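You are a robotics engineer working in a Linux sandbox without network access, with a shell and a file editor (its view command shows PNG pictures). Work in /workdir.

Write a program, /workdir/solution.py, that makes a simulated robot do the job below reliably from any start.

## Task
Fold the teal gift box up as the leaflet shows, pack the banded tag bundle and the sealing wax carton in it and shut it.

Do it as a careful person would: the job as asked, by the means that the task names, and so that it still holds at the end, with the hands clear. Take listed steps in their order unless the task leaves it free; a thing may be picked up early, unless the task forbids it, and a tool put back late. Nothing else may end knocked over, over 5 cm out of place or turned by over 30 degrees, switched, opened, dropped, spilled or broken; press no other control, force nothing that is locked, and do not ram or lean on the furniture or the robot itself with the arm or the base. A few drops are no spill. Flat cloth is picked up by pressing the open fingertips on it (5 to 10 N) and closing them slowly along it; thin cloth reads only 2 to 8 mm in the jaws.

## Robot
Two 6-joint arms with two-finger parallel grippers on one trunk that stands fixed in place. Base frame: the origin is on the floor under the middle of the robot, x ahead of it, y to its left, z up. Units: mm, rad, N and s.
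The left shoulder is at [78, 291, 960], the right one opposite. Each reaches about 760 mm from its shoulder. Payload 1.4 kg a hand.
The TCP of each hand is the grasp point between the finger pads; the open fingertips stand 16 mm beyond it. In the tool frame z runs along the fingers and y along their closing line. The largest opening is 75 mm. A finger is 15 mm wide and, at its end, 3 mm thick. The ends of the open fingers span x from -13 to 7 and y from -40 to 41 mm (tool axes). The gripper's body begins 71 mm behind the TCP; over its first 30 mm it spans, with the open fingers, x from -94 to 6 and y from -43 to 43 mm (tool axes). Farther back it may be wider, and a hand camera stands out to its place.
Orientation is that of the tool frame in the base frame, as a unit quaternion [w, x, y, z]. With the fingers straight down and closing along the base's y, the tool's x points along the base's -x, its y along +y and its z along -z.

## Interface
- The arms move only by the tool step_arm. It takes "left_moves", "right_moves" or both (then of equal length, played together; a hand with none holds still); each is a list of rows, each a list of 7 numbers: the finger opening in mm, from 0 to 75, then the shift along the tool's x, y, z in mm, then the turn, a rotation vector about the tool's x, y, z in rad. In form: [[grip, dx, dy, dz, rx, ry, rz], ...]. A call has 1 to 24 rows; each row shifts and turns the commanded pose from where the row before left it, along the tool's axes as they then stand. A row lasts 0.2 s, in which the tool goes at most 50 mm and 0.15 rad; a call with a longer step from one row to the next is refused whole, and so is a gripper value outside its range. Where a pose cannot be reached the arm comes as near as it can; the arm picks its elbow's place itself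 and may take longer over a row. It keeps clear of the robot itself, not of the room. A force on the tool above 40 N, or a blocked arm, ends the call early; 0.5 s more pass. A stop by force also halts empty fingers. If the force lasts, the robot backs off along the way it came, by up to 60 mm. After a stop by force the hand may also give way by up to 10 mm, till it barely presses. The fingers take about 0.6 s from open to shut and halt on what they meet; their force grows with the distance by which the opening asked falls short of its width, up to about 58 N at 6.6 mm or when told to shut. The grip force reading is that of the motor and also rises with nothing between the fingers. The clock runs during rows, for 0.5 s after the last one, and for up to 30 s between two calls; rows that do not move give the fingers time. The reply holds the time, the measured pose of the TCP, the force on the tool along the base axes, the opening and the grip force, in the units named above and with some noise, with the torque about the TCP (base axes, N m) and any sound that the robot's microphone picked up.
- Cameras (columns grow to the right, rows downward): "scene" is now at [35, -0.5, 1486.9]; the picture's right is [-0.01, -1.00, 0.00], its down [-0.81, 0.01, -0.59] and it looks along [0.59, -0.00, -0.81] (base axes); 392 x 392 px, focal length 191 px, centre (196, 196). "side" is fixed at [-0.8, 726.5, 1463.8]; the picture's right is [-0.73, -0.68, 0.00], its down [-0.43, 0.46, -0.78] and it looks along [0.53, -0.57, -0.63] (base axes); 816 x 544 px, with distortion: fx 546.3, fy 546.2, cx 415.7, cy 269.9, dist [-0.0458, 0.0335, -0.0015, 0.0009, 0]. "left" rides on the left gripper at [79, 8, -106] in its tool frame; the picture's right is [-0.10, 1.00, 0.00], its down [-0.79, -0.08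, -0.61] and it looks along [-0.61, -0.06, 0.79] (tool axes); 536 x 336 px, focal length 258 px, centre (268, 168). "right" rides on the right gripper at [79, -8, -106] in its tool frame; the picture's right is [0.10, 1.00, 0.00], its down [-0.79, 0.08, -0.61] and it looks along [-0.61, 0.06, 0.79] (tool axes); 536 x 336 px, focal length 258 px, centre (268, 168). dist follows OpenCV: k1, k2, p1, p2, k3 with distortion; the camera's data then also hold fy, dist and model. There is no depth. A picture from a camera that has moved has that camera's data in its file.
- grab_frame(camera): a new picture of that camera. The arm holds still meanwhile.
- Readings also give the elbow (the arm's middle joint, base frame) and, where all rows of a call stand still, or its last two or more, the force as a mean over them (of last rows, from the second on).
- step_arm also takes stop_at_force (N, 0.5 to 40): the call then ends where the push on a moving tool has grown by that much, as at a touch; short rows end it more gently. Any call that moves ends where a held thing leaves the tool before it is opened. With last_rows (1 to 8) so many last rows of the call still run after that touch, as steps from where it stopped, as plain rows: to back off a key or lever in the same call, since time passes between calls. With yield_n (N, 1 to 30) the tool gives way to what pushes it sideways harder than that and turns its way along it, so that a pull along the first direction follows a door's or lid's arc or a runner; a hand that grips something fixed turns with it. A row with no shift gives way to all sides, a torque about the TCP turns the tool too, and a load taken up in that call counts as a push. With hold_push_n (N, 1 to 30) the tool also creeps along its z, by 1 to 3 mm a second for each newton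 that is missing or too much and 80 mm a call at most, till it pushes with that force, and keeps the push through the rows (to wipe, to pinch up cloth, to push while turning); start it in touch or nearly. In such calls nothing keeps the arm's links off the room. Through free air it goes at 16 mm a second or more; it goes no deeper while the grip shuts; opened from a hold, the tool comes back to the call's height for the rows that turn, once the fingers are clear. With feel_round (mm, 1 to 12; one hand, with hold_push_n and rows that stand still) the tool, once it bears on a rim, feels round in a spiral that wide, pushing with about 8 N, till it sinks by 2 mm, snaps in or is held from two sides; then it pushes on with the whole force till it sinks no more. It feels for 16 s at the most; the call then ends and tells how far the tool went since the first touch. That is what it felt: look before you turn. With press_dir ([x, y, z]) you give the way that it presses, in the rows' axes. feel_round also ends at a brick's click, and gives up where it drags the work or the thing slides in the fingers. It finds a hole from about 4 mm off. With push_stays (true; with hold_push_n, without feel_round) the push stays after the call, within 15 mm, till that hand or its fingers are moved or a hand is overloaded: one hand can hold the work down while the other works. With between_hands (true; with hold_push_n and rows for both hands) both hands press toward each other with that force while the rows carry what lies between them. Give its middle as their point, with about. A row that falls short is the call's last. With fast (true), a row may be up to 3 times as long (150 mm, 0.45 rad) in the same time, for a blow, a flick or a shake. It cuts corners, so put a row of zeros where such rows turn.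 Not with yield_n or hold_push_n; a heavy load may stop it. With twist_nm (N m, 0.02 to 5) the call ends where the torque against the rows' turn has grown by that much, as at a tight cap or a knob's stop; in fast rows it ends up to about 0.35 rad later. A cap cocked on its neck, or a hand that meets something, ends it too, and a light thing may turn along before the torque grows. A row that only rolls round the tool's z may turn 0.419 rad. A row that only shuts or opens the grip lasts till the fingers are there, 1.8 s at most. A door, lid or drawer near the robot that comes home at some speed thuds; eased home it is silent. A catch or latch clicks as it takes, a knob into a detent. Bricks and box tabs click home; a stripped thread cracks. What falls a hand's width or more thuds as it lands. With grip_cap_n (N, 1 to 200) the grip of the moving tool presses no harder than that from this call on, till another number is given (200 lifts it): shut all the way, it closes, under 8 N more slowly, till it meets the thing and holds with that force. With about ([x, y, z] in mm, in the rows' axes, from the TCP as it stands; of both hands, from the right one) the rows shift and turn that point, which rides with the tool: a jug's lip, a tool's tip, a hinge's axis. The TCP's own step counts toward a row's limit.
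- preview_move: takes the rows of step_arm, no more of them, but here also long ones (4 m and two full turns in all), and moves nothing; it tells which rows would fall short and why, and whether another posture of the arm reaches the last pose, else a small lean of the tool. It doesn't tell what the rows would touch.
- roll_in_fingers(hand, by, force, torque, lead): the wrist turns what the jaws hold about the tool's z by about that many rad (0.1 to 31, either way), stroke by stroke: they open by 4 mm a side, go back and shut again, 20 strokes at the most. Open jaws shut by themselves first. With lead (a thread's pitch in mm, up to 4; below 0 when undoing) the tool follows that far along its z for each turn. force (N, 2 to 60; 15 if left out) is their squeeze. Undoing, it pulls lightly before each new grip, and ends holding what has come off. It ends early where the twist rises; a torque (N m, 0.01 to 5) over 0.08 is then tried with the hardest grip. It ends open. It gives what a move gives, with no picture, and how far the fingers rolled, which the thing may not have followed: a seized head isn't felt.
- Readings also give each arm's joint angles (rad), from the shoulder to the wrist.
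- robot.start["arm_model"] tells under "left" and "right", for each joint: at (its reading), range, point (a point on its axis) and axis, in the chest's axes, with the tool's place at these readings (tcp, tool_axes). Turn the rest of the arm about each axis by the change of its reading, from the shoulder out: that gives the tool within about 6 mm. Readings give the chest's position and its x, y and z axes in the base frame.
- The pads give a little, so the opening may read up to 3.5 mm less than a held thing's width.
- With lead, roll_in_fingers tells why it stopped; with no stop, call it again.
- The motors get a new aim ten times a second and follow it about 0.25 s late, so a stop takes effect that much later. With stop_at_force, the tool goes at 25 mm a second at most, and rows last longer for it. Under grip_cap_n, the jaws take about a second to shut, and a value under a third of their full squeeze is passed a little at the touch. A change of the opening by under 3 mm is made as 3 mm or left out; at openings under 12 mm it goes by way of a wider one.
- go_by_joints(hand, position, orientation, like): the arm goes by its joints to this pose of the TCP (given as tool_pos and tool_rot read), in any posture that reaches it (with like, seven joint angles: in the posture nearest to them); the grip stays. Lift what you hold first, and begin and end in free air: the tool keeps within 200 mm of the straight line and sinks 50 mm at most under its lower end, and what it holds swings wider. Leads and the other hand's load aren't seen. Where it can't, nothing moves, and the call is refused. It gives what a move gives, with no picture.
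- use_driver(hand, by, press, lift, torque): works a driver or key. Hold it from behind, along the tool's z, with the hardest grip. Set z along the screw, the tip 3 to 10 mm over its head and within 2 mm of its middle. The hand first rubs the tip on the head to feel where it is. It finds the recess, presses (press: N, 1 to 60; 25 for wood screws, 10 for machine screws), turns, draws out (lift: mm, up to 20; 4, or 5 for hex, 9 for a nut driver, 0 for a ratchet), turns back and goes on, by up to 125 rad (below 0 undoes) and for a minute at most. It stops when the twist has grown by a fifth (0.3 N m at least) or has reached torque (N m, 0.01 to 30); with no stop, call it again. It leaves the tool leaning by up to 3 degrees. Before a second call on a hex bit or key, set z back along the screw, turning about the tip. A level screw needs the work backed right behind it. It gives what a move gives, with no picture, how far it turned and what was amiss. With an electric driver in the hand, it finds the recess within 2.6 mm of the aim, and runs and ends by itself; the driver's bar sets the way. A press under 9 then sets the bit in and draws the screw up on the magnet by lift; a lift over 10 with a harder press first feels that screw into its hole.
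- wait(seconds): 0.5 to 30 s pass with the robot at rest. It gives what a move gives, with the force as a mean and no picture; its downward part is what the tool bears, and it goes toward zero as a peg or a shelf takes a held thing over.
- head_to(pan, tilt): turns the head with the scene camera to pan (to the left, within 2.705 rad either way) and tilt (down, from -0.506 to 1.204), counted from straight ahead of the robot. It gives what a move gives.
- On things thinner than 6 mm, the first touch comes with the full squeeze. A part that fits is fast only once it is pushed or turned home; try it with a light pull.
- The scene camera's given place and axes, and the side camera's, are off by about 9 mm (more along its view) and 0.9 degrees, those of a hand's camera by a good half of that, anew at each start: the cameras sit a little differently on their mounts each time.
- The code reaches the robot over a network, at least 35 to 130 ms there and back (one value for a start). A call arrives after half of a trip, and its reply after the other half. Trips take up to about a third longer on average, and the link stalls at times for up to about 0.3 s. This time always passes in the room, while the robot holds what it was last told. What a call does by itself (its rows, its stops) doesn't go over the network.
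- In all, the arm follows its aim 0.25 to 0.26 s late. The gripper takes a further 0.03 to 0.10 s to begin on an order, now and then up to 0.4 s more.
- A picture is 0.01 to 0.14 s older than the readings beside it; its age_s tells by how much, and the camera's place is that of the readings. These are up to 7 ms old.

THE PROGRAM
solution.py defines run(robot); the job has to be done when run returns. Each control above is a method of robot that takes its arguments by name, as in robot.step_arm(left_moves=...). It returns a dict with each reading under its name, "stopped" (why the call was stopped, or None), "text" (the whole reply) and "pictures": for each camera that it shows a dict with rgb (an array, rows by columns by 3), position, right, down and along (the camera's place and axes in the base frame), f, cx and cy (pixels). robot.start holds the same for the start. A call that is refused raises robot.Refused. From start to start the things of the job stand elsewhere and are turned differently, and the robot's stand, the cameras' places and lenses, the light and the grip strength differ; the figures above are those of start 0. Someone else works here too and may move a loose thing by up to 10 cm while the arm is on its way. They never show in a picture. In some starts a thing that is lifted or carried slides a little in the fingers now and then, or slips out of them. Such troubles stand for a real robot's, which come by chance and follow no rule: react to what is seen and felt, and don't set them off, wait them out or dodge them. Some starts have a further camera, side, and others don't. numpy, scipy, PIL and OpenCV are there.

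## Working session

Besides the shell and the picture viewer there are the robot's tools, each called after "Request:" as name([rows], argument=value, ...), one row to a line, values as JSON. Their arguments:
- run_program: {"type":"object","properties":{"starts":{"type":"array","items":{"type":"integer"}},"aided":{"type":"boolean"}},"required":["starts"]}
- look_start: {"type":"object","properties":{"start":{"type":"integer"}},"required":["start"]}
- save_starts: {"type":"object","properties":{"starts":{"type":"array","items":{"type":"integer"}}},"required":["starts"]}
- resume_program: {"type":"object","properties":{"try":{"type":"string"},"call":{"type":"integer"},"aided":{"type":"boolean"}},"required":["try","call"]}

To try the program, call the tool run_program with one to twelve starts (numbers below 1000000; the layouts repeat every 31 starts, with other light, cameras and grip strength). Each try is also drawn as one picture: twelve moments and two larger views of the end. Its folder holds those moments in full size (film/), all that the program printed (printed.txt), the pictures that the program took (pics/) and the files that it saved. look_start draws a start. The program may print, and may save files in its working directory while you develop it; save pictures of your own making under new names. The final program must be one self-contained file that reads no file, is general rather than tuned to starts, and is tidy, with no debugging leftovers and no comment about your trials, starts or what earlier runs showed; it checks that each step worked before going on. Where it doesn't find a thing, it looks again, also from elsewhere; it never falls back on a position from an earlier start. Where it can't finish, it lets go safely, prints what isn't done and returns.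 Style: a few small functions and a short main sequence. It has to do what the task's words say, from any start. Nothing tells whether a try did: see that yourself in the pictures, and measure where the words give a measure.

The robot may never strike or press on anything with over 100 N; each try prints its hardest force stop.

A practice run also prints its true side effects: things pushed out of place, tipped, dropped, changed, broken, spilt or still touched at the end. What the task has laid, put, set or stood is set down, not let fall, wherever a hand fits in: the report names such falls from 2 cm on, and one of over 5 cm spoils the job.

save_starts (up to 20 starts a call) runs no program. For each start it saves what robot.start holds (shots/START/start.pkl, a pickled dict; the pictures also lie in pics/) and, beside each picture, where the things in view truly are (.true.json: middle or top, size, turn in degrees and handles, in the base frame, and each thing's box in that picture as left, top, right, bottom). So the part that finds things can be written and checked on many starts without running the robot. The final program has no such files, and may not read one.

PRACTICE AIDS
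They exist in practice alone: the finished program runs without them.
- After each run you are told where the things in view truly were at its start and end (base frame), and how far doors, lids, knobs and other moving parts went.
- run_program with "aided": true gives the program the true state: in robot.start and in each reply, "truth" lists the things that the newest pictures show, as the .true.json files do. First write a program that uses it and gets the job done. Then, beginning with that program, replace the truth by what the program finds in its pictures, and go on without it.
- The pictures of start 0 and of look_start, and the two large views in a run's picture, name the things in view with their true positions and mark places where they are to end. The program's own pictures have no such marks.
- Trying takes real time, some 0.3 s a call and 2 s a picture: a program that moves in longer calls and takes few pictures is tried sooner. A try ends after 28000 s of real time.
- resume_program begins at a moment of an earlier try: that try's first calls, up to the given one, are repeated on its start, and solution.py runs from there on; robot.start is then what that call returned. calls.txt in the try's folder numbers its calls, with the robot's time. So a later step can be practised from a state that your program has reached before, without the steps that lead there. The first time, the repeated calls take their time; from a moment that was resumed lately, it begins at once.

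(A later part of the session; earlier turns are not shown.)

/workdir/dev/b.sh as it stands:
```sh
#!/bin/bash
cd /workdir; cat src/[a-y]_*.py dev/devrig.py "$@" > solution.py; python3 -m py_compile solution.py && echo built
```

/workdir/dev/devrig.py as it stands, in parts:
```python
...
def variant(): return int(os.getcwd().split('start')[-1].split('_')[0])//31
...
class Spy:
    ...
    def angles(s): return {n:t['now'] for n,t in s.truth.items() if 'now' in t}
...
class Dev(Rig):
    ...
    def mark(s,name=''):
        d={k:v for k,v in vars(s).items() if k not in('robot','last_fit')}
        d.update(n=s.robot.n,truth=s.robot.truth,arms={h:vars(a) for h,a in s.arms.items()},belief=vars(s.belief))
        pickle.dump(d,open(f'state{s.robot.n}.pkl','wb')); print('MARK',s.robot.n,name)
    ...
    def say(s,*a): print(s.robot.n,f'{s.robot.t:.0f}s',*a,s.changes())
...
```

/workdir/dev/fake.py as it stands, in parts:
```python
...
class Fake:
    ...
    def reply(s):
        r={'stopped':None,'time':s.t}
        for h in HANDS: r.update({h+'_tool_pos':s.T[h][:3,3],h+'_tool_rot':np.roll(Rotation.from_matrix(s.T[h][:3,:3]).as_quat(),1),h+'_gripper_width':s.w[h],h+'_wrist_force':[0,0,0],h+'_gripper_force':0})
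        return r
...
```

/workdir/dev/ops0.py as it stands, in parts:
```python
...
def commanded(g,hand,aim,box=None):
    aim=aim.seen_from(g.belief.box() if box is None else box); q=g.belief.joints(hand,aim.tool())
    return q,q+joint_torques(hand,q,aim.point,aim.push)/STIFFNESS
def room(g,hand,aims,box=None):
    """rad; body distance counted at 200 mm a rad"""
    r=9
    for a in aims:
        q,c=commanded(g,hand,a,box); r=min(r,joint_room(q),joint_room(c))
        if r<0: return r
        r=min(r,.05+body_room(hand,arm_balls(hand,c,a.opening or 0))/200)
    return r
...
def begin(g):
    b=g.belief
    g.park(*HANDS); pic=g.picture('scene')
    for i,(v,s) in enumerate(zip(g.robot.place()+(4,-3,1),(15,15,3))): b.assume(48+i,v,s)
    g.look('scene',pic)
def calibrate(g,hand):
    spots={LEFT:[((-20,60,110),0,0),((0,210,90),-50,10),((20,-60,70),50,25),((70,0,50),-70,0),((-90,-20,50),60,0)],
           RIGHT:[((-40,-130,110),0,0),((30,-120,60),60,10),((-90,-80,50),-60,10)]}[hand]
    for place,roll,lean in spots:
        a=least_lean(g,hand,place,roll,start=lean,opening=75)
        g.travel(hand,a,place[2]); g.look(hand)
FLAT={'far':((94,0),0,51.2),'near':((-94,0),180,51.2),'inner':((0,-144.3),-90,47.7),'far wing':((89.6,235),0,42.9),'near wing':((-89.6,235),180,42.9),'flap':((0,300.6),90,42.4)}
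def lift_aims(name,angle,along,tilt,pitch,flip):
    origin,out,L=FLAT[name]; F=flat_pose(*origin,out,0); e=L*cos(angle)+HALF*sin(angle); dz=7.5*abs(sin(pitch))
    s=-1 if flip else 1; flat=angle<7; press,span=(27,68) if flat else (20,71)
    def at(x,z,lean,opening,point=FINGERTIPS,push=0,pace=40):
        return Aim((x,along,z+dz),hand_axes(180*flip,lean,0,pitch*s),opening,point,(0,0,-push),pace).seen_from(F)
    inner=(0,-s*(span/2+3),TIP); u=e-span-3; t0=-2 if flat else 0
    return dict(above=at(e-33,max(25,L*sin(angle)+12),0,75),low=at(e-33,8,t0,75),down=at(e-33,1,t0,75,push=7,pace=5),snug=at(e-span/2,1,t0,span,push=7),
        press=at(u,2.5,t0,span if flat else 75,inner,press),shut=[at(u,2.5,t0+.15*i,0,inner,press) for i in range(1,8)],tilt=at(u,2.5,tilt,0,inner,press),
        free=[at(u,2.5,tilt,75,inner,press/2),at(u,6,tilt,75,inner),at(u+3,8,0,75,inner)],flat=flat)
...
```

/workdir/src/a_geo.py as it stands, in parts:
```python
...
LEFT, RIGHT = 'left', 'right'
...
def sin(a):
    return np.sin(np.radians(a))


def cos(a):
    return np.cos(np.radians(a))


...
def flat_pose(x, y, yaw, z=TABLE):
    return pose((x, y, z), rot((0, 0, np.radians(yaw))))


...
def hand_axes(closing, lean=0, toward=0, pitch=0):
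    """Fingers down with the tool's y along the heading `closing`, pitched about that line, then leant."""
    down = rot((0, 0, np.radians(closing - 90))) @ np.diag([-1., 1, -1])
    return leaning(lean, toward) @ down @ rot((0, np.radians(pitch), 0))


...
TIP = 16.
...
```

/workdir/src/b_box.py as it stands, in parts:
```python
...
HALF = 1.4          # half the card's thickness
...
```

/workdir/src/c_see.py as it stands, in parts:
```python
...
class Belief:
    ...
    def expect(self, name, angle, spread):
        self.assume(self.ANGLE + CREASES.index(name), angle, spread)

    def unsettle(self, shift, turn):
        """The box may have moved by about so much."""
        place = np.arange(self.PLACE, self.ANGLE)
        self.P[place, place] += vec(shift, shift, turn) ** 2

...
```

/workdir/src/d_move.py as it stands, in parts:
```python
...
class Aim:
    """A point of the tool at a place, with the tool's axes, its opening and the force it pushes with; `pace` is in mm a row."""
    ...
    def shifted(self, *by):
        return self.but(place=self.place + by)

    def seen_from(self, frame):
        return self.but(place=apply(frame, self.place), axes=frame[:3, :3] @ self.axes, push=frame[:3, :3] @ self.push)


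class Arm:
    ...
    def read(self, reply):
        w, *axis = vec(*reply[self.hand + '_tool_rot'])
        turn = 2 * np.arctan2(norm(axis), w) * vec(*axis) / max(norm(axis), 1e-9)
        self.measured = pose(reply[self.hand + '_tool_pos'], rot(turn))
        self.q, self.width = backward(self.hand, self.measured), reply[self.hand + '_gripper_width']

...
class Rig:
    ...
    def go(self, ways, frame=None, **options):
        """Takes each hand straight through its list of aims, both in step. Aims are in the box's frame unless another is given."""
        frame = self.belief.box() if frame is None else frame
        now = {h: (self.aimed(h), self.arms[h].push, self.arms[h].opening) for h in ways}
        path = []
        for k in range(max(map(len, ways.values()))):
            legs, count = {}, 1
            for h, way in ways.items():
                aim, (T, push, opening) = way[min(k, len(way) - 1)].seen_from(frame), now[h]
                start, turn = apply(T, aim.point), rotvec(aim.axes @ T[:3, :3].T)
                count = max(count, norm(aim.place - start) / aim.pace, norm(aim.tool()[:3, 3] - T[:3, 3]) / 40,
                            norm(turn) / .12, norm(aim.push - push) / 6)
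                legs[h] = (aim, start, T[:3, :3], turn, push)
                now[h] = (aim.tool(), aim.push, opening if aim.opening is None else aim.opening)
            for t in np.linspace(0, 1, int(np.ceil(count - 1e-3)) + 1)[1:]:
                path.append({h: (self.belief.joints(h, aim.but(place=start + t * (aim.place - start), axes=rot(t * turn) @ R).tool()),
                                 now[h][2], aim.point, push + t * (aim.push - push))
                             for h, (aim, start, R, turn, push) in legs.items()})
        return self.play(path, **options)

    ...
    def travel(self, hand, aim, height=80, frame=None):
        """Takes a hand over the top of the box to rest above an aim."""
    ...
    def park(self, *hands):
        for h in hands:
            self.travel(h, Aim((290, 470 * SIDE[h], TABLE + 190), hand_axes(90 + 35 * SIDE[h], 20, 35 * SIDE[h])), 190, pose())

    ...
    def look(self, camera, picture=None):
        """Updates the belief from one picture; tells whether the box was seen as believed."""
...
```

```bash
cd /workdir; sed -i 's|norm(turn) / .12, norm(aim.push - push) / 6)|norm(turn) / min(.12, aim.pace / 250), norm(aim.push - push) / 6)|' src/d_move.py
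python3 - <<'E'
s=open('/workdir/dev/ops0.py').read()
a=s.index("def lift_aims")
s=s[:a]+'''PAR=dict(t0=-5,t1=18,P1=24,cap1=14,P2=15,cap2=4)
def lift_aims(name,angle,along,tilt,pitch,flip):
    origin,out,L=FLAT[name]; F=flat_pose(*origin,out,0); e=L*cos(angle)+HALF*sin(angle); dz=7.5*abs(sin(pitch))
    s=-1 if flip else 1; flat=angle<4.5; press=PAR['P1' if flat else 'P2']; t0=PAR['t0'] if flat else -2
    if flat: tilt=min(tilt,PAR['t1'])
    a=min(71-e,36)
    def at(z,lean,opening,push=0,pace=40,order=None):
        return Aim((-a-3,along,z+dz),hand_axes(180*flip,lean,0,pitch*s),opening if order is None else order,(0,-s*(opening/2+3),TIP),(0,0,-push),pace).seen_from(F)
    def width(t):
        k=(L*sin(angle)+a*sin(t))/L
        return a*cos(t)+(L*np.sqrt(1-k*k) if k<.72 else 3)
    w0=min(75,a+e+5); w1=width(tilt)
    return dict(above=at(max(25,L*sin(angle)+12),0,w0),land=[at(10,t0/2,w0),at(2,t0,w0,6,5),at(2,t0,w0,press)],
        fold=[at(2,t0+.15*i,w0-(w0-a-e)*i/7,press,order=0) for i in range(1,8)]+[at(2.5,t,a+e+(w1-a-e)*k,press,20,0) for t,k in((tilt/2,.3),(tilt,1))],
        free=lambda w:[at(2.5,tilt*(1-k/2),w+(75-w)*k,press*(1-k/2)) for k in(.25,.5,.75,1)]+[at(8,tilt/3,75),at(12,0,75)],flat=flat,w1=w1)
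def best_lift(g,hand,name,angle,alongs=(0,),tilts=(48,44,40,35,30,25,20),need=.05):
    for tilt in (PAR['t1'],) if angle<4.5 else tilts:
        c=[]
        for along,pitch,flip in product(alongs,(0,10,-10,20,-20,30,-30),(0,1)):
            A=lift_aims(name,angle,along,tilt,pitch,flip); r=room(g,hand,[A['fold'][-1],A['above'],A['land'][-1]])
            if r>need: c.append((min(r,.15)-abs(pitch)*.003-abs(along)*.0002+.03*(abs(g.arms[hand].q-commanded(g,hand,A['above'])[0]).max()<.5),along,tilt,pitch,flip))
        if c: return max(c)[1:]
def lift(g,hand,name,alongs=(0,)):
    b=g.belief
    def now(): return b.angles()[name]+(b.angles()['top'] if name=='inner' else 0)
    plan=best_lift(g,hand,name,now(),alongs)
    if plan is None: print('no plan',name); return False
    A=lift_aims(name,now(),*plan)
    if abs(g.arms[hand].q-commanded(g,hand,A['above'])[0]).max()>.3:
        g.travel(hand,A['above']); g.go({hand:[A['above']]}); g.look(hand); A=lift_aims(name,now(),*plan)
    g.go({hand:A['land']})
    end=A['fold'][-1]; hold=12 if now()>25 or A['w1']<35 else 0
    g.go({hand:A['fold']+[end.shifted(0,0,.3*(i%2)) for i in range(hold)]},grip_cap_n=PAR['cap1' if A['flat'] else 'cap2']); w=g.arms[hand].width
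    t=g.robot.angles()[name]; f=g.reply[hand+'_wrist_force'][2]
    g.go({hand:A['free'](w)},grip_cap_n=200)
    b.expect(name,min(68,now()*1.5+12),12); b.unsettle(3,1.5); g.look(hand); g.say(name,plan,f'g{w:.0f}/{A["w1"]:.0f} F{f:.0f} max{t:.0f}')
    return True
'''
open('/workdir/dev/ops0.py','w').write(s)
E
cat > dev/x1.py <<'E'
def main(g):
    b=g.belief
    PAR.update([{},dict(cap2=6,P2=17),dict(t1=24,cap1=11,P1=22,cap2=2.5,P2=13)][variant()%3])
    begin(g); calibrate(g,RIGHT); g.park(RIGHT); calibrate(g,LEFT); g.mark()
    for name,alongs in(('far',(0,-40,40)),('near',(0,-40,40)),('far wing',(0,)),('near wing',(0,))):
        for k in range(4):
            if b.angles()[name]>58 or not lift(g,LEFT,name,alongs): break
        g.mark()
E
dev/b.sh dev/ops0.py dev/ops1.py dev/x1.py; python3 dev/fake.py 12 | cut -c1-120
```

```text
built
MARK 13 
19 36s far (0, 18, 0, 1) g0/70 F0 max0 box[427 179 8]
22 44s far (0, 48, 0, 1) g0/58 F0 max0 
26 55s far (0, 48, 0, 1) g0/20 F0 max0 
30 66s far (0, 48, 0, 1) g0/27 F0 max0 
MARK 30 
36 78s near (0, 18, 0, 1) g0/70 F0 max0 
42 89s near (40, 48, 30, 1) g0/58 F0 max0 
49 105s near (0, 48, 30, 0) g0/20 F0 max0 
53 116s near (0, 48, 30, 0) g0/27 F0 max0 
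MARK 53 
real 2Traceback (most recent call last):
  File "/workdir/dev/fake.py", line 35, in <module>
    run(f)
    ~~~^^^
  File "solution.py", line 787, in run
  File "solution.py", line 938, in main
  File "solution.py", line 859, in lift
KeyError: 'far wing'
```

```bash
cd /workdir; sed -i "s/t=g.robot.angles()\[name\]; f=/t=g.robot.angles().get(name,0); f=/" dev/ops0.py; dev/b.sh dev/ops0.py dev/ops1.py dev/x1.py; python3 dev/fake.py 12 | cut -c1-120 | tail -12
```

```text
built
MARK 53 
59 127s far wing (0, 18, 0, 1) g0/69 F0 max0 
62 135s far wing (0, 48, 0, 1) g0/50 F0 max0 
66 146s far wing (0, 48, 0, 1) g0/25 F0 max0 
70 157s far wing (0, 48, 0, 1) g0/27 F0 max0 
MARK 70 
76 167s near wing (0, 18, 20, 0) g0/69 F0 max0 
82 180s near wing (0, 48, -30, 1) g0/50 F0 max0 
89 194s near wing (0, 44, -10, 1) g0/27 F0 max0 
93 205s near wing (0, 44, -10, 1) g0/29 F0 max0 
MARK 93 
real 2
```

Request:
run_program(starts=[12,43,74], aided=true)

```text
start 12: the program ran to its end; ended at 158 s after 85 calls; force stops 0; side effects: none; picture: runs/021_start12/film.png
truly, at the start (base frame, mm): teal gift box middle [427.0, 179.0, 751.0], turned 8.0 degrees; banded tag bundle middle [447.0, -126.0, 764.0], turned 102.0 degrees; teal gift box inside top [426.0, 181.0, 753.0], turned 8.0 degrees; sealing wax carton middle [348.0, -142.0, 764.0], turned 95.0 degrees; teal gift box left side middle [308.0, 161.0, 751.0], turned to 0.0 degrees (shut 90.0, open 0.0); teal gift box left front ear middle [325.0, 50.0, 751.0], turned to -0.0 degrees (shut 90.0, open 0.0); teal gift box left back ear middle [292.0, 272.0, 751.0], turned to 0.0 degrees (shut 90.0, open 0.0); teal gift box front wall middle [443.0, 68.0, 751.0], turned to -0.0 degrees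 (shut 90.0, open 0.0); teal gift box back wall middle [410.0, 290.0, 751.0], turned to 0.0 degrees (shut 90.0, open 0.0); teal gift box wall top middle [447.0, 39.0, 751.0], turned to -0.0 degrees (shut 90.0, open 0.0); teal gift box inner wall middle [452.0, 11.0, 751.0], turned to 0.0 degrees (shut 90.0, open 0.0); teal gift box left lid wing middle [286.0, 383.0, 751.0], turned to 0.0 degrees (shut 90.0, open 0.0); teal gift box right side middle [545.0, 196.0, 751.0], turned to 0.0 degrees (shut 90.0, open 0.0); teal gift box lid middle [395.0, 396.0, 751.0], turned to 0.0 degrees (shut 90.0, open 0.0); teal gift box right front ear middle [561.0, 85.0, 751.0], turned to -0.0 degrees (shut 90.0, open 0.0); teal gift box right back ear middle [529.0, 307.0, 751.0], turned to 0.0 degrees (shut 90.0, open 0.0)
truly, at the end (base frame, mm): teal gift box middle [381.0, 171.0, 752.0], turned 14.0 degrees; banded tag bundle middle [447.0, -126.0, 764.0], turned 102.0 degrees; teal gift box inside top [381.0, 173.0, 753.0], turned 14.0 degrees; sealing wax carton middle [348.0, -142.0, 764.0], turned 95.0 degrees; teal gift box right lid wing middle [434.0, 414.0, 756.0], turned to 11.7 degrees (shut 90.0, open 0.0); teal gift box lid middle [329.0, 384.0, 751.0], turned to 0.1 degrees (shut 90.0, open 0.0); teal gift box right back ear middle [470.0, 308.0, 754.0], turned to 0.3 degrees (shut 90.0, open 0.0); teal gift box lid flap middle [304.0, 484.0, 752.0], turned to 0.1 degrees (shut 90.0, open 0.0); teal gift box back wall middle [354.0, 280.0, 752.0], turned to -0.1 degrees (shut 90.0, open 0.0); teal gift box left lid wing middle [222.0, 361.0, 752.0], turned to 0.0 degrees (shut 90.0, open 0.0); teal gift box right side middle [497.0, 200.0, 754.0], turned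 to 6.2 degrees (shut 90.0, open 0.0); teal gift box left back ear middle [239.0, 251.0, 755.0], turned to 0.1 degrees (shut 90.0, open 0.0); teal gift box left side middle [265.0, 143.0, 755.0], turned to 7.2 degrees (shut 90.0, open 0.0); teal gift box right front ear middle [524.0, 91.0, 754.0], turned to 0.2 degrees (shut 90.0, open 0.0); teal gift box front wall middle [408.0, 62.0, 752.0], turned to 0.0 degrees (shut 90.0, open 0.0); teal gift box wall top middle [415.0, 34.0, 752.0], turned to -0.0 degrees (shut 90.0, open 0.0)
truly, parts that move: teal gift box left side turns from 90 (shut) to 0 (open) degrees: 0 at the start, 0 to 23 on the way, 7.2 at the end; teal gift box left front ear turns from 90 (shut) to 0 (open) degrees: -0 at the start, -0 to -0 on the way, 0 at the end; teal gift box left back ear turns from 90 (shut) to 0 (open) degrees: 0 at the start, 0 to 0.1 on the way, 0.1 at the end; teal gift box front wall turns from 90 (shut) to 0 (open) degrees: -0 at the start, -0 to -0 on the way, 0 at the end; teal gift box back wall turns from 90 (shut) to 0 (open) degrees: 0 at the start, -0.1 to 0.3 on the way, -0.1 at the end; teal gift box wall top turns from 90 (shut) to 0 (open) degrees: -0 at the start, -0 to -0 on the way, -0 at the end; teal gift box inner wall turns from 90 (shut) to 0 (open) degrees: 0 at the start, 0 to 0 on the way, -0 at the end; teal gift box left lid wing turns from 90 (shut) to 0 (open) degrees: 0 at the start, 0 to 0 on the way, 0 at the end
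MARK 21 
29 43s far (0, 18, 0, 1) g39/70 F17 max6 far=6 box[426 179 8]
   !31 stopp: stopped in row 19 (left hand): the arm was blocked (hand on something outside); the commanded p
33 54s far (0, 48, 0, 1) g0/60 F1 max6 far=4
37 62s far (0, 18, 0, 1) g24/69 F17 max3 box[413 180 8]
   !39 stopp: stopped in row 19 (left hand): the arm was blocked (hand on something outside); the commanded p
41 72s far (0, 48, 0, 1) g13/61 F1 max7 far=6
MARK 41 
49 86s near (40, 18, 0, 1) g48/70 F19 max23 near=5 box[410 181 8]
57 99s near (0, 48, 20, 1) g19/61 F7 max7 near=7
61 108s near (0, 48, 20, 1) g14/60 F8 max8 
65 117s near (0, 48, 20, 1) g7/60 F6 max7 
MARK 65 
73 131s far wing (0, 18, 0, 1) g47/69 F13 max26 fw=9 box[407 179 9]
77 140s far wing (0, 48, 0, 1) g28/52 F10 max9 box[399 177 11]
81 149s far wing (0, 48, 0, 1) g28/52 F10 max10 box[390 175 12]
85 158s far wing (0, 48, 0, 1) g28/51 F9 max12 fw=12 box[381 171 14]
MARK 85 
no plan near wing
MARK 85 
real 716

start 43: the program ran to its end; ended at 148 s after 81 calls; force stops 1, the hardest at 40 N; side effects: none; picture: runs/021_start43/film.png
truly, at the start (base frame, mm): teal gift box middle [427.0, 179.0, 751.0], turned 8.0 degrees; banded tag bundle middle [447.0, -126.0, 764.0], turned 102.0 degrees; teal gift box inside top [426.0, 181.0, 753.0], turned 8.0 degrees; sealing wax carton middle [348.0, -142.0, 764.0], turned 95.0 degrees; teal gift box left back ear middle [292.0, 272.0, 751.0], turned to 0.0 degrees (shut 90.0, open 0.0); teal gift box left side middle [308.0, 161.0, 751.0], turned to 0.0 degrees (shut 90.0, open 0.0); teal gift box back wall middle [410.0, 290.0, 751.0], turned to 0.0 degrees (shut 90.0, open 0.0); teal gift box left lid wing middle [286.0, 383.0, 751.0], turned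 to 0.0 degrees (shut 90.0, open 0.0); teal gift box left front ear middle [325.0, 50.0, 751.0], turned to -0.0 degrees (shut 90.0, open 0.0); teal gift box lid middle [395.0, 396.0, 751.0], turned to 0.0 degrees (shut 90.0, open 0.0); teal gift box front wall middle [443.0, 68.0, 751.0], turned to -0.0 degrees (shut 90.0, open 0.0); teal gift box right back ear middle [529.0, 307.0, 751.0], turned to 0.0 degrees (shut 90.0, open 0.0); teal gift box wall top middle [447.0, 39.0, 751.0], turned to -0.0 degrees (shut 90.0, open 0.0); teal gift box right side middle [545.0, 196.0, 751.0], turned to 0.0 degrees (shut 90.0, open 0.0); teal gift box inner wall middle [452.0, 11.0, 751.0], turned to 0.0 degrees (shut 90.0, open 0.0); teal gift box right lid wing middle [502.0, 415.0, 751.0], turned to 0.0 degrees (shut 90.0, open 0.0)
truly, at the end (base frame, mm): teal gift box middle [364.0, 173.0, 752.0], turned 15.0 degrees; banded tag bundle middle [447.0, -126.0, 764.0], turned 102.0 degrees; teal gift box inside top [364.0, 174.0, 753.0], turned 15.0 degrees; sealing wax carton middle [348.0, -142.0, 764.0], turned 95.0 degrees; teal gift box right lid wing middle [414.0, 416.0, 755.0], turned to 9.8 degrees (shut 90.0, open 0.0); teal gift box lid middle [309.0, 385.0, 751.0], turned to 0.0 degrees (shut 90.0, open 0.0); teal gift box right back ear middle [451.0, 311.0, 759.0], turned to 0.0 degrees (shut 90.0, open 0.0); teal gift box lid flap middle [283.0, 484.0, 752.0], turned to 0.3 degrees (shut 90.0, open 0.0); teal gift box back wall middle [336.0, 281.0, 752.0], turned to -0.0 degrees (shut 90.0, open 0.0); teal gift box left lid wing middle [202.0, 360.0, 752.0], turned to 0.0 degrees (shut 90.0, open 0.0); teal gift box right side middle [479.0, 203.0,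 759.0], turned to 17.7 degrees (shut 90.0, open 0.0); teal gift box left back ear middle [220.0, 251.0, 752.0], turned to 0.1 degrees (shut 90.0, open 0.0); teal gift box left side middle [248.0, 142.0, 752.0], turned to 0.1 degrees (shut 90.0, open 0.0); teal gift box right front ear middle [507.0, 94.0, 759.0], turned to 0.0 degrees (shut 90.0, open 0.0); teal gift box front wall middle [393.0, 64.0, 752.0], turned to 0.0 degrees (shut 90.0, open 0.0); teal gift box wall top middle [400.0, 36.0, 752.0], turned to -0.0 degrees (shut 90.0, open 0.0)
truly, parts that move: teal gift box left back ear turns from 90 (shut) to 0 (open) degrees: 0 at the start, 0 to 0.1 on the way, 0.1 at the end; teal gift box left side turns from 90 (shut) to 0 (open) degrees: 0 at the start, 0 to 0.1 on the way, 0.1 at the end; teal gift box back wall turns from 90 (shut) to 0 (open) degrees: 0 at the start, -0.1 to 0 on the way, -0 at the end; teal gift box left lid wing turns from 90 (shut) to 0 (open) degrees: 0 at the start, 0 to 0 on the way, 0 at the end; teal gift box left front ear turns from 90 (shut) to 0 (open) degrees: -0 at the start, -0 to 0.1 on the way, 0.1 at the end; teal gift box lid turns from 90 (shut) to 0 (open) degrees: 0 at the start, 0 to 0 on the way, 0 at the end; teal gift box front wall turns from 90 (shut) to 0 (open) degrees: -0 at the start, -0 to 0.1 on the way, 0 at the end; teal gift box right back ear turns from 90 (shut) to 0 (open) degrees: 0 at the start, 0 to 0 on the way, 0 at the end
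MARK 21 
29 41s far (40, 18, 0, 1) g36/70 F18 max3 far=3 box[426 179 8]
   !31 stopp: stopped in row 12 (left hand): the force on the tool passed its limit at 40 N (the readings are
33 50s far (40, 18, 0, 1) g52/69 F1 max5 far=5 box[421 179 9]
   !35 stopp: stopped in row 19 (left hand): the arm was blocked (hand on something outside); the commanded p
37 59s far (40, 48, 0, 1) g23/61 F1 max8 far=8 box[415 179 9]
   !39 stopp: stopped in row 19 (left hand): the arm was blocked (hand on something outside); the commanded p
41 70s far (40, 48, 0, 1) g9/60 F2 max18 far=18 box[400 177 9]
MARK 41 
49 83s near (0, 18, -10, 1) g52/70 F21 max0 
53 90s near (0, 18, -10, 1) g49/70 F20 max0 box[397 176 8]
57 98s near (0, 18, -10, 1) g44/70 F22 max0 box[394 175 8]
61 105s near (40, 18, -10, 1) g54/70 F21 max0 
MARK 61 
69 120s far wing (0, 18, 0, 1) g14/69 F14 max0 box[389 175 9]
73 129s far wing (0, 18, 0, 1) g14/69 F15 max8 fw=8 box[384 174 11]
77 138s far wing (0, 48, 0, 1) g17/52 F10 max9 box[375 174 13]
81 148s far wing (0, 48, 0, 1) g5/52 F7 max10 fw=10 box[364 173 15]
MARK 81 
no plan near wing
MARK 81 
real 668

start 74: the program ran to its end; ended at 154 s after 81 calls; force stops 0; side effects: none; picture: runs/021_start74/film.png
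truly, at the start (base frame, mm): teal gift box middle [427.0, 179.0, 751.0], turned 8.0 degrees; banded tag bundle middle [447.0, -126.0, 764.0], turned 102.0 degrees; teal gift box inside top [426.0, 180.0, 753.0], turned 8.0 degrees; sealing wax carton middle [348.0, -142.0, 764.0], turned 95.0 degrees; teal gift box left side middle [308.0, 161.0, 751.0], turned to 0.0 degrees (shut 90.0, open 0.0); teal gift box back wall middle [410.0, 290.0, 751.0], turned to 0.0 degrees (shut 90.0, open 0.0); teal gift box left back ear middle [292.0, 272.0, 751.0], turned to 0.0 degrees (shut 90.0, open 0.0); teal gift box front wall middle [443.0, 68.0, 751.0], turned to -0.0 degrees (shut 90.0, open 0.0); teal gift box left front ear middle [325.0, 50.0, 751.0], turned to -0.0 degrees (shut 90.0, open 0.0); teal gift box lid middle [395.0, 396.0, 751.0], turned to 0.0 degrees (shut 90.0, open 0.0); teal gift box left lid wing middle [286.0, 383.0, 751.0], turned to 0.0 degrees (shut 90.0, open 0.0); teal gift box right side middle [545.0, 196.0, 751.0], turned to 0.0 degrees (shut 90.0, open 0.0); teal gift box right back ear middle [529.0, 307.0, 751.0], turned to 0.0 degrees (shut 90.0, open 0.0); teal gift box wall top middle [447.0, 39.0, 751.0], turned to -0.0 degrees (shut 90.0, open 0.0); teal gift box inner wall middle [452.0, 11.0, 751.0], turned to 0.0 degrees (shut 90.0, open 0.0); teal gift box right lid wing middle [502.0, 415.0, 751.0], turned to 0.0 degrees (shut 90.0, open 0.0)
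truly, at the end (base frame, mm): teal gift box middle [368.0, 186.0, 752.0], turned 29.0 degrees; banded tag bundle middle [447.0, -126.0, 764.0], turned 102.0 degrees; teal gift box inside top [367.0, 187.0, 753.0], turned 29.0 degrees; sealing wax carton middle [348.0, -142.0, 764.0], turned 95.0 degrees; teal gift box right lid wing middle [356.0, 433.0, 752.0], turned to 0.1 degrees (shut 90.0, open 0.0); teal gift box lid middle [262.0, 377.0, 751.0], turned to 0.0 degrees (shut 90.0, open 0.0); teal gift box right back ear middle [418.0, 341.0, 755.0], turned to 0.2 degrees (shut 90.0, open 0.0); teal gift box lid flap middle [212.0, 467.0, 752.0], turned to 0.1 degrees (shut 90.0, open 0.0); teal gift box back wall middle [314.0, 284.0, 752.0], turned to -0.0 degrees (shut 90.0, open 0.0); teal gift box left lid wing middle [165.0, 327.0, 752.0], turned to 0.0 degrees (shut 90.0, open 0.0); teal gift box right side middle [473.0, 243.0, 755.0], turned to 7.3 degrees (shut 90.0, open 0.0); teal gift box left back ear middle [210.0, 226.0, 756.0], turned to 0.0 degrees (shut 90.0, open 0.0); teal gift box left side middle [264.0, 128.0, 756.0], turned to 9.9 degrees (shut 90.0, open 0.0); teal gift box right front ear middle [527.0, 145.0, 755.0], turned to 0.1 degrees (shut 90.0, open 0.0); teal gift box front wall middle [423.0, 87.0, 752.0], turned to 0.0 degrees (shut 90.0, open 0.0); teal gift box wall top middle [437.0, 62.0, 752.0], turned to 0.0 degrees (shut 90.0, open 0.0)
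truly, parts that move: teal gift box left side turns from 90 (shut) to 0 (open) degrees: 0 at the start, 0 to 10 on the way, 9.9 at the end; teal gift box back wall turns from 90 (shut) to 0 (open) degrees: 0 at the start, 0 to 0.2 on the way, -0 at the end; teal gift box left back ear turns from 90 (shut) to 0 (open) degrees: 0 at the start, 0 to 0.1 on the way, 0 at the end; teal gift box front wall turns from 90 (shut) to 0 (open) degrees: -0 at the start, -0 to 0.1 on the way, 0 at the end; teal gift box left front ear turns from 90 (shut) to 0 (open) degrees: -0 at the start, -0 to -0 on the way, 0 at the end; teal gift box lid turns from 90 (shut) to 0 (open) degrees: 0 at the start, 0 to 0 on the way, 0 at the end; teal gift box left lid wing turns from 90 (shut) to 0 (open) degrees: 0 at the start, 0 to 0 on the way, 0 at the end; teal gift box right side turns from 90 (shut) to 0 (open) degrees: 0 at the start, 0 to 7.3 on the way, 7.3 at the end
MARK 21 
29 43s far (40, 24, 0, 1) g28/69 F15 max6 far=6 box[424 178 8]
   !31 stopp: stopped in row 19 (left hand): the arm was blocked (hand on something outside); the commanded p
33 53s far (0, 48, 0, 1) g29/60 F1 max7 
   !35 stopp: stopped in row 14 (left hand): the arm was blocked (hand on something outside); the commanded p
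37 62s far (40, 24, 0, 1) g7/68 F1 max5 box[412 198 15]
41 73s far (40, 48, 0, 1) g0/61 F9 max7 box[402 204 16]
MARK 41 
49 88s near (40, 24, 0, 1) g31/69 F17 max9 near=8
53 97s near (0, 48, 10, 1) g24/60 F7 max10 
57 106s near (0, 48, 10, 1) g10/59 F7 max10 
61 115s near (-40, 48, 10, 1) g17/59 F8 max10 near=10 box[404 200 17]
MARK 61 
69 129s far wing (0, 24, 0, 1) g22/67 F9 max0 box[396 199 18]
73 137s far wing (0, 24, 0, 1) g19/67 F7 max0 box[387 196 21]
77 146s far wing (0, 24, 0, 1) g16/67 F10 max0 box[378 191 25]
81 154s far wing (0, 24, 0, 1) g16/67 F4 max0 box[368 186 29]
MARK 81 
no plan near wing
MARK 81 
real 717
```

```bash
cd /workdir; ls -la . src dev; ls runs | tail -20
```

```text
.:
total 96
drwxr-xr-x 10 agent agent  4096 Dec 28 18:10 .
drwxr-xr-x 22 root  root   4096 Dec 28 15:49 ..
drwxr-xr-x  2 agent agent  4096 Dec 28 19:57 __pycache__
drwxr-xr-x  2 agent agent  4096 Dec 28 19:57 dev
drwxr-xr-x  2 agent agent  4096 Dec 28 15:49 pics
drwxr-xr-x 33 agent agent  4096 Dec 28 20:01 runs
drwxr-xr-x 33 agent agent  4096 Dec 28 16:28 shots
-rw-r--r--  1 agent agent 47330 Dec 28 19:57 solution.py
drwxr-xr-x  2 agent agent  4096 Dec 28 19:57 src
drwxr-xr-x  3 agent agent  4096 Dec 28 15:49 start0
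drwxr-xr-x  2 agent agent  4096 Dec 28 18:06 v

dev:
total 196
drwxr-xr-x  2 agent agent 4096 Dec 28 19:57 .
drwxr-xr-x 10 agent agent 4096 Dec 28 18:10 ..
-rw-r--r--  1 agent agent  923 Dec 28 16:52 an3.py
-rw-r--r--  1 agent agent 1319 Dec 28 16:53 an3b.py
-rw-r--r--  1 agent agent 1563 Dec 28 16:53 an3c.py
-rw-r--r--  1 agent agent 1057 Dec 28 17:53 an4.py
-rw-r--r--  1 agent agent 1934 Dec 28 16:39 avg.py
-rwxr-xr-x  1 agent agent  126 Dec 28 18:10 b.sh
-rw-r--r--  1 agent agent 1082 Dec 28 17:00 body.py
-rw-r--r--  1 agent agent 1527 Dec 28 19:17 body2.py
-rw-r--r--  1 agent agent  770 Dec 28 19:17 body3.py
-rw-r--r--  1 agent agent  927 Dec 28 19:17 body4.py
-rwxr-xr-x  1 agent agent  171 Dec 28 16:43 build.sh
-rw-r--r--  1 agent agent 3034 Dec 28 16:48 devlib.py
-rw-r--r--  1 agent agent 5349 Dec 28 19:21 devrig.py
-rw-r--r--  1 agent agent  671 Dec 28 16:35 e1.py
-rw-r--r--  1 agent agent  738 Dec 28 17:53 e10.py
-rw-r--r--  1 agent agent  786 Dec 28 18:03 e11.py
-rw-r--r--  1 agent agent 1202 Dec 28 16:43 e2.py
-rw-r--r--  1 agent agent 1065 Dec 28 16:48 e3.py
-rw-r--r--  1 agent agent 1173 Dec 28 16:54 e4.py
-rw-r--r--  1 agent agent 1097 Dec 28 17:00 e5.py
-rw-r--r--  1 agent agent 1157 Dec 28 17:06 e6.py
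-rw-r--r--  1 agent agent 1054 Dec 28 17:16 e7.py
-rw-r--r--  1 agent agent 1817 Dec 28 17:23 e8.py
-rw-r--r--  1 agent agent 1144 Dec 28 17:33 e9.py
-rw-r--r--  1 agent agent 1495 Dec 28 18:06 edge.py
-rw-r--r--  1 agent agent 1955 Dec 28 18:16 fake.py
-rw-r--r--  1 agent agent 3551 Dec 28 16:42 fing.py
-rw-r--r--  1 agent agent 4427 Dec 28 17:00 fit.py
-rw-r--r--  1 agent agent 1752 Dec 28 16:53 kin.py
-rw-r--r--  1 agent agent 1449 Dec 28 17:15 lay.py
-rw-r--r--  1 agent agent 2767 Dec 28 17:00 model.py
-rw-r--r--  1 agent agent 2115 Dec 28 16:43 mount.py
-rw-r--r--  1 agent agent  206 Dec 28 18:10 o.py
-rw-r--r--  1 agent agent  237 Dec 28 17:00 off.py
-rw-r--r--  1 agent agent 4482 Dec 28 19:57 ops0.py
-rw-r--r--  1 agent agent 4068 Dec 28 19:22 ops1.py
-rw-r--r--  1 agent agent  830 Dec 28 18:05 reach1.py
-rwxr-xr-x  1 agent agent  687 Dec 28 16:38 sheet.py
-rw-r--r--  1 agent agent  545 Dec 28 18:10 t1.py
-rw-r--r--  1 agent agent 4972 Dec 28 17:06 vrig.py
-rw-r--r--  1 agent agent  418 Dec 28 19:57 x1.py
-rw-r--r--  1 agent agent 1442 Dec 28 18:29 x2.py
-rw-r--r--  1 agent agent  901 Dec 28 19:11 x3.py

src:
total 44
drwxr-xr-x  2 agent agent  4096 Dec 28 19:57 .
drwxr-xr-x 10 agent agent  4096 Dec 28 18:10 ..
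-rw-r--r--  1 agent agent  6581 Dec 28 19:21 a_geo.py
-rw-r--r--  1 agent agent  3827 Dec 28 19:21 b_box.py
-rw-r--r--  1 agent agent 10845 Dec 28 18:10 c_see.py
-rw-r--r--  1 agent agent 11760 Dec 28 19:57 d_move.py
010_start91
011_start37
011_start6
011_start68
011_start99
012_start37
012_start6
012_start68
013_start37
014_start37
015_start37
016_start37
017_start30
018_start30
019_start30
019_start61
020_start12
021_start12
021_start43
021_start74
```

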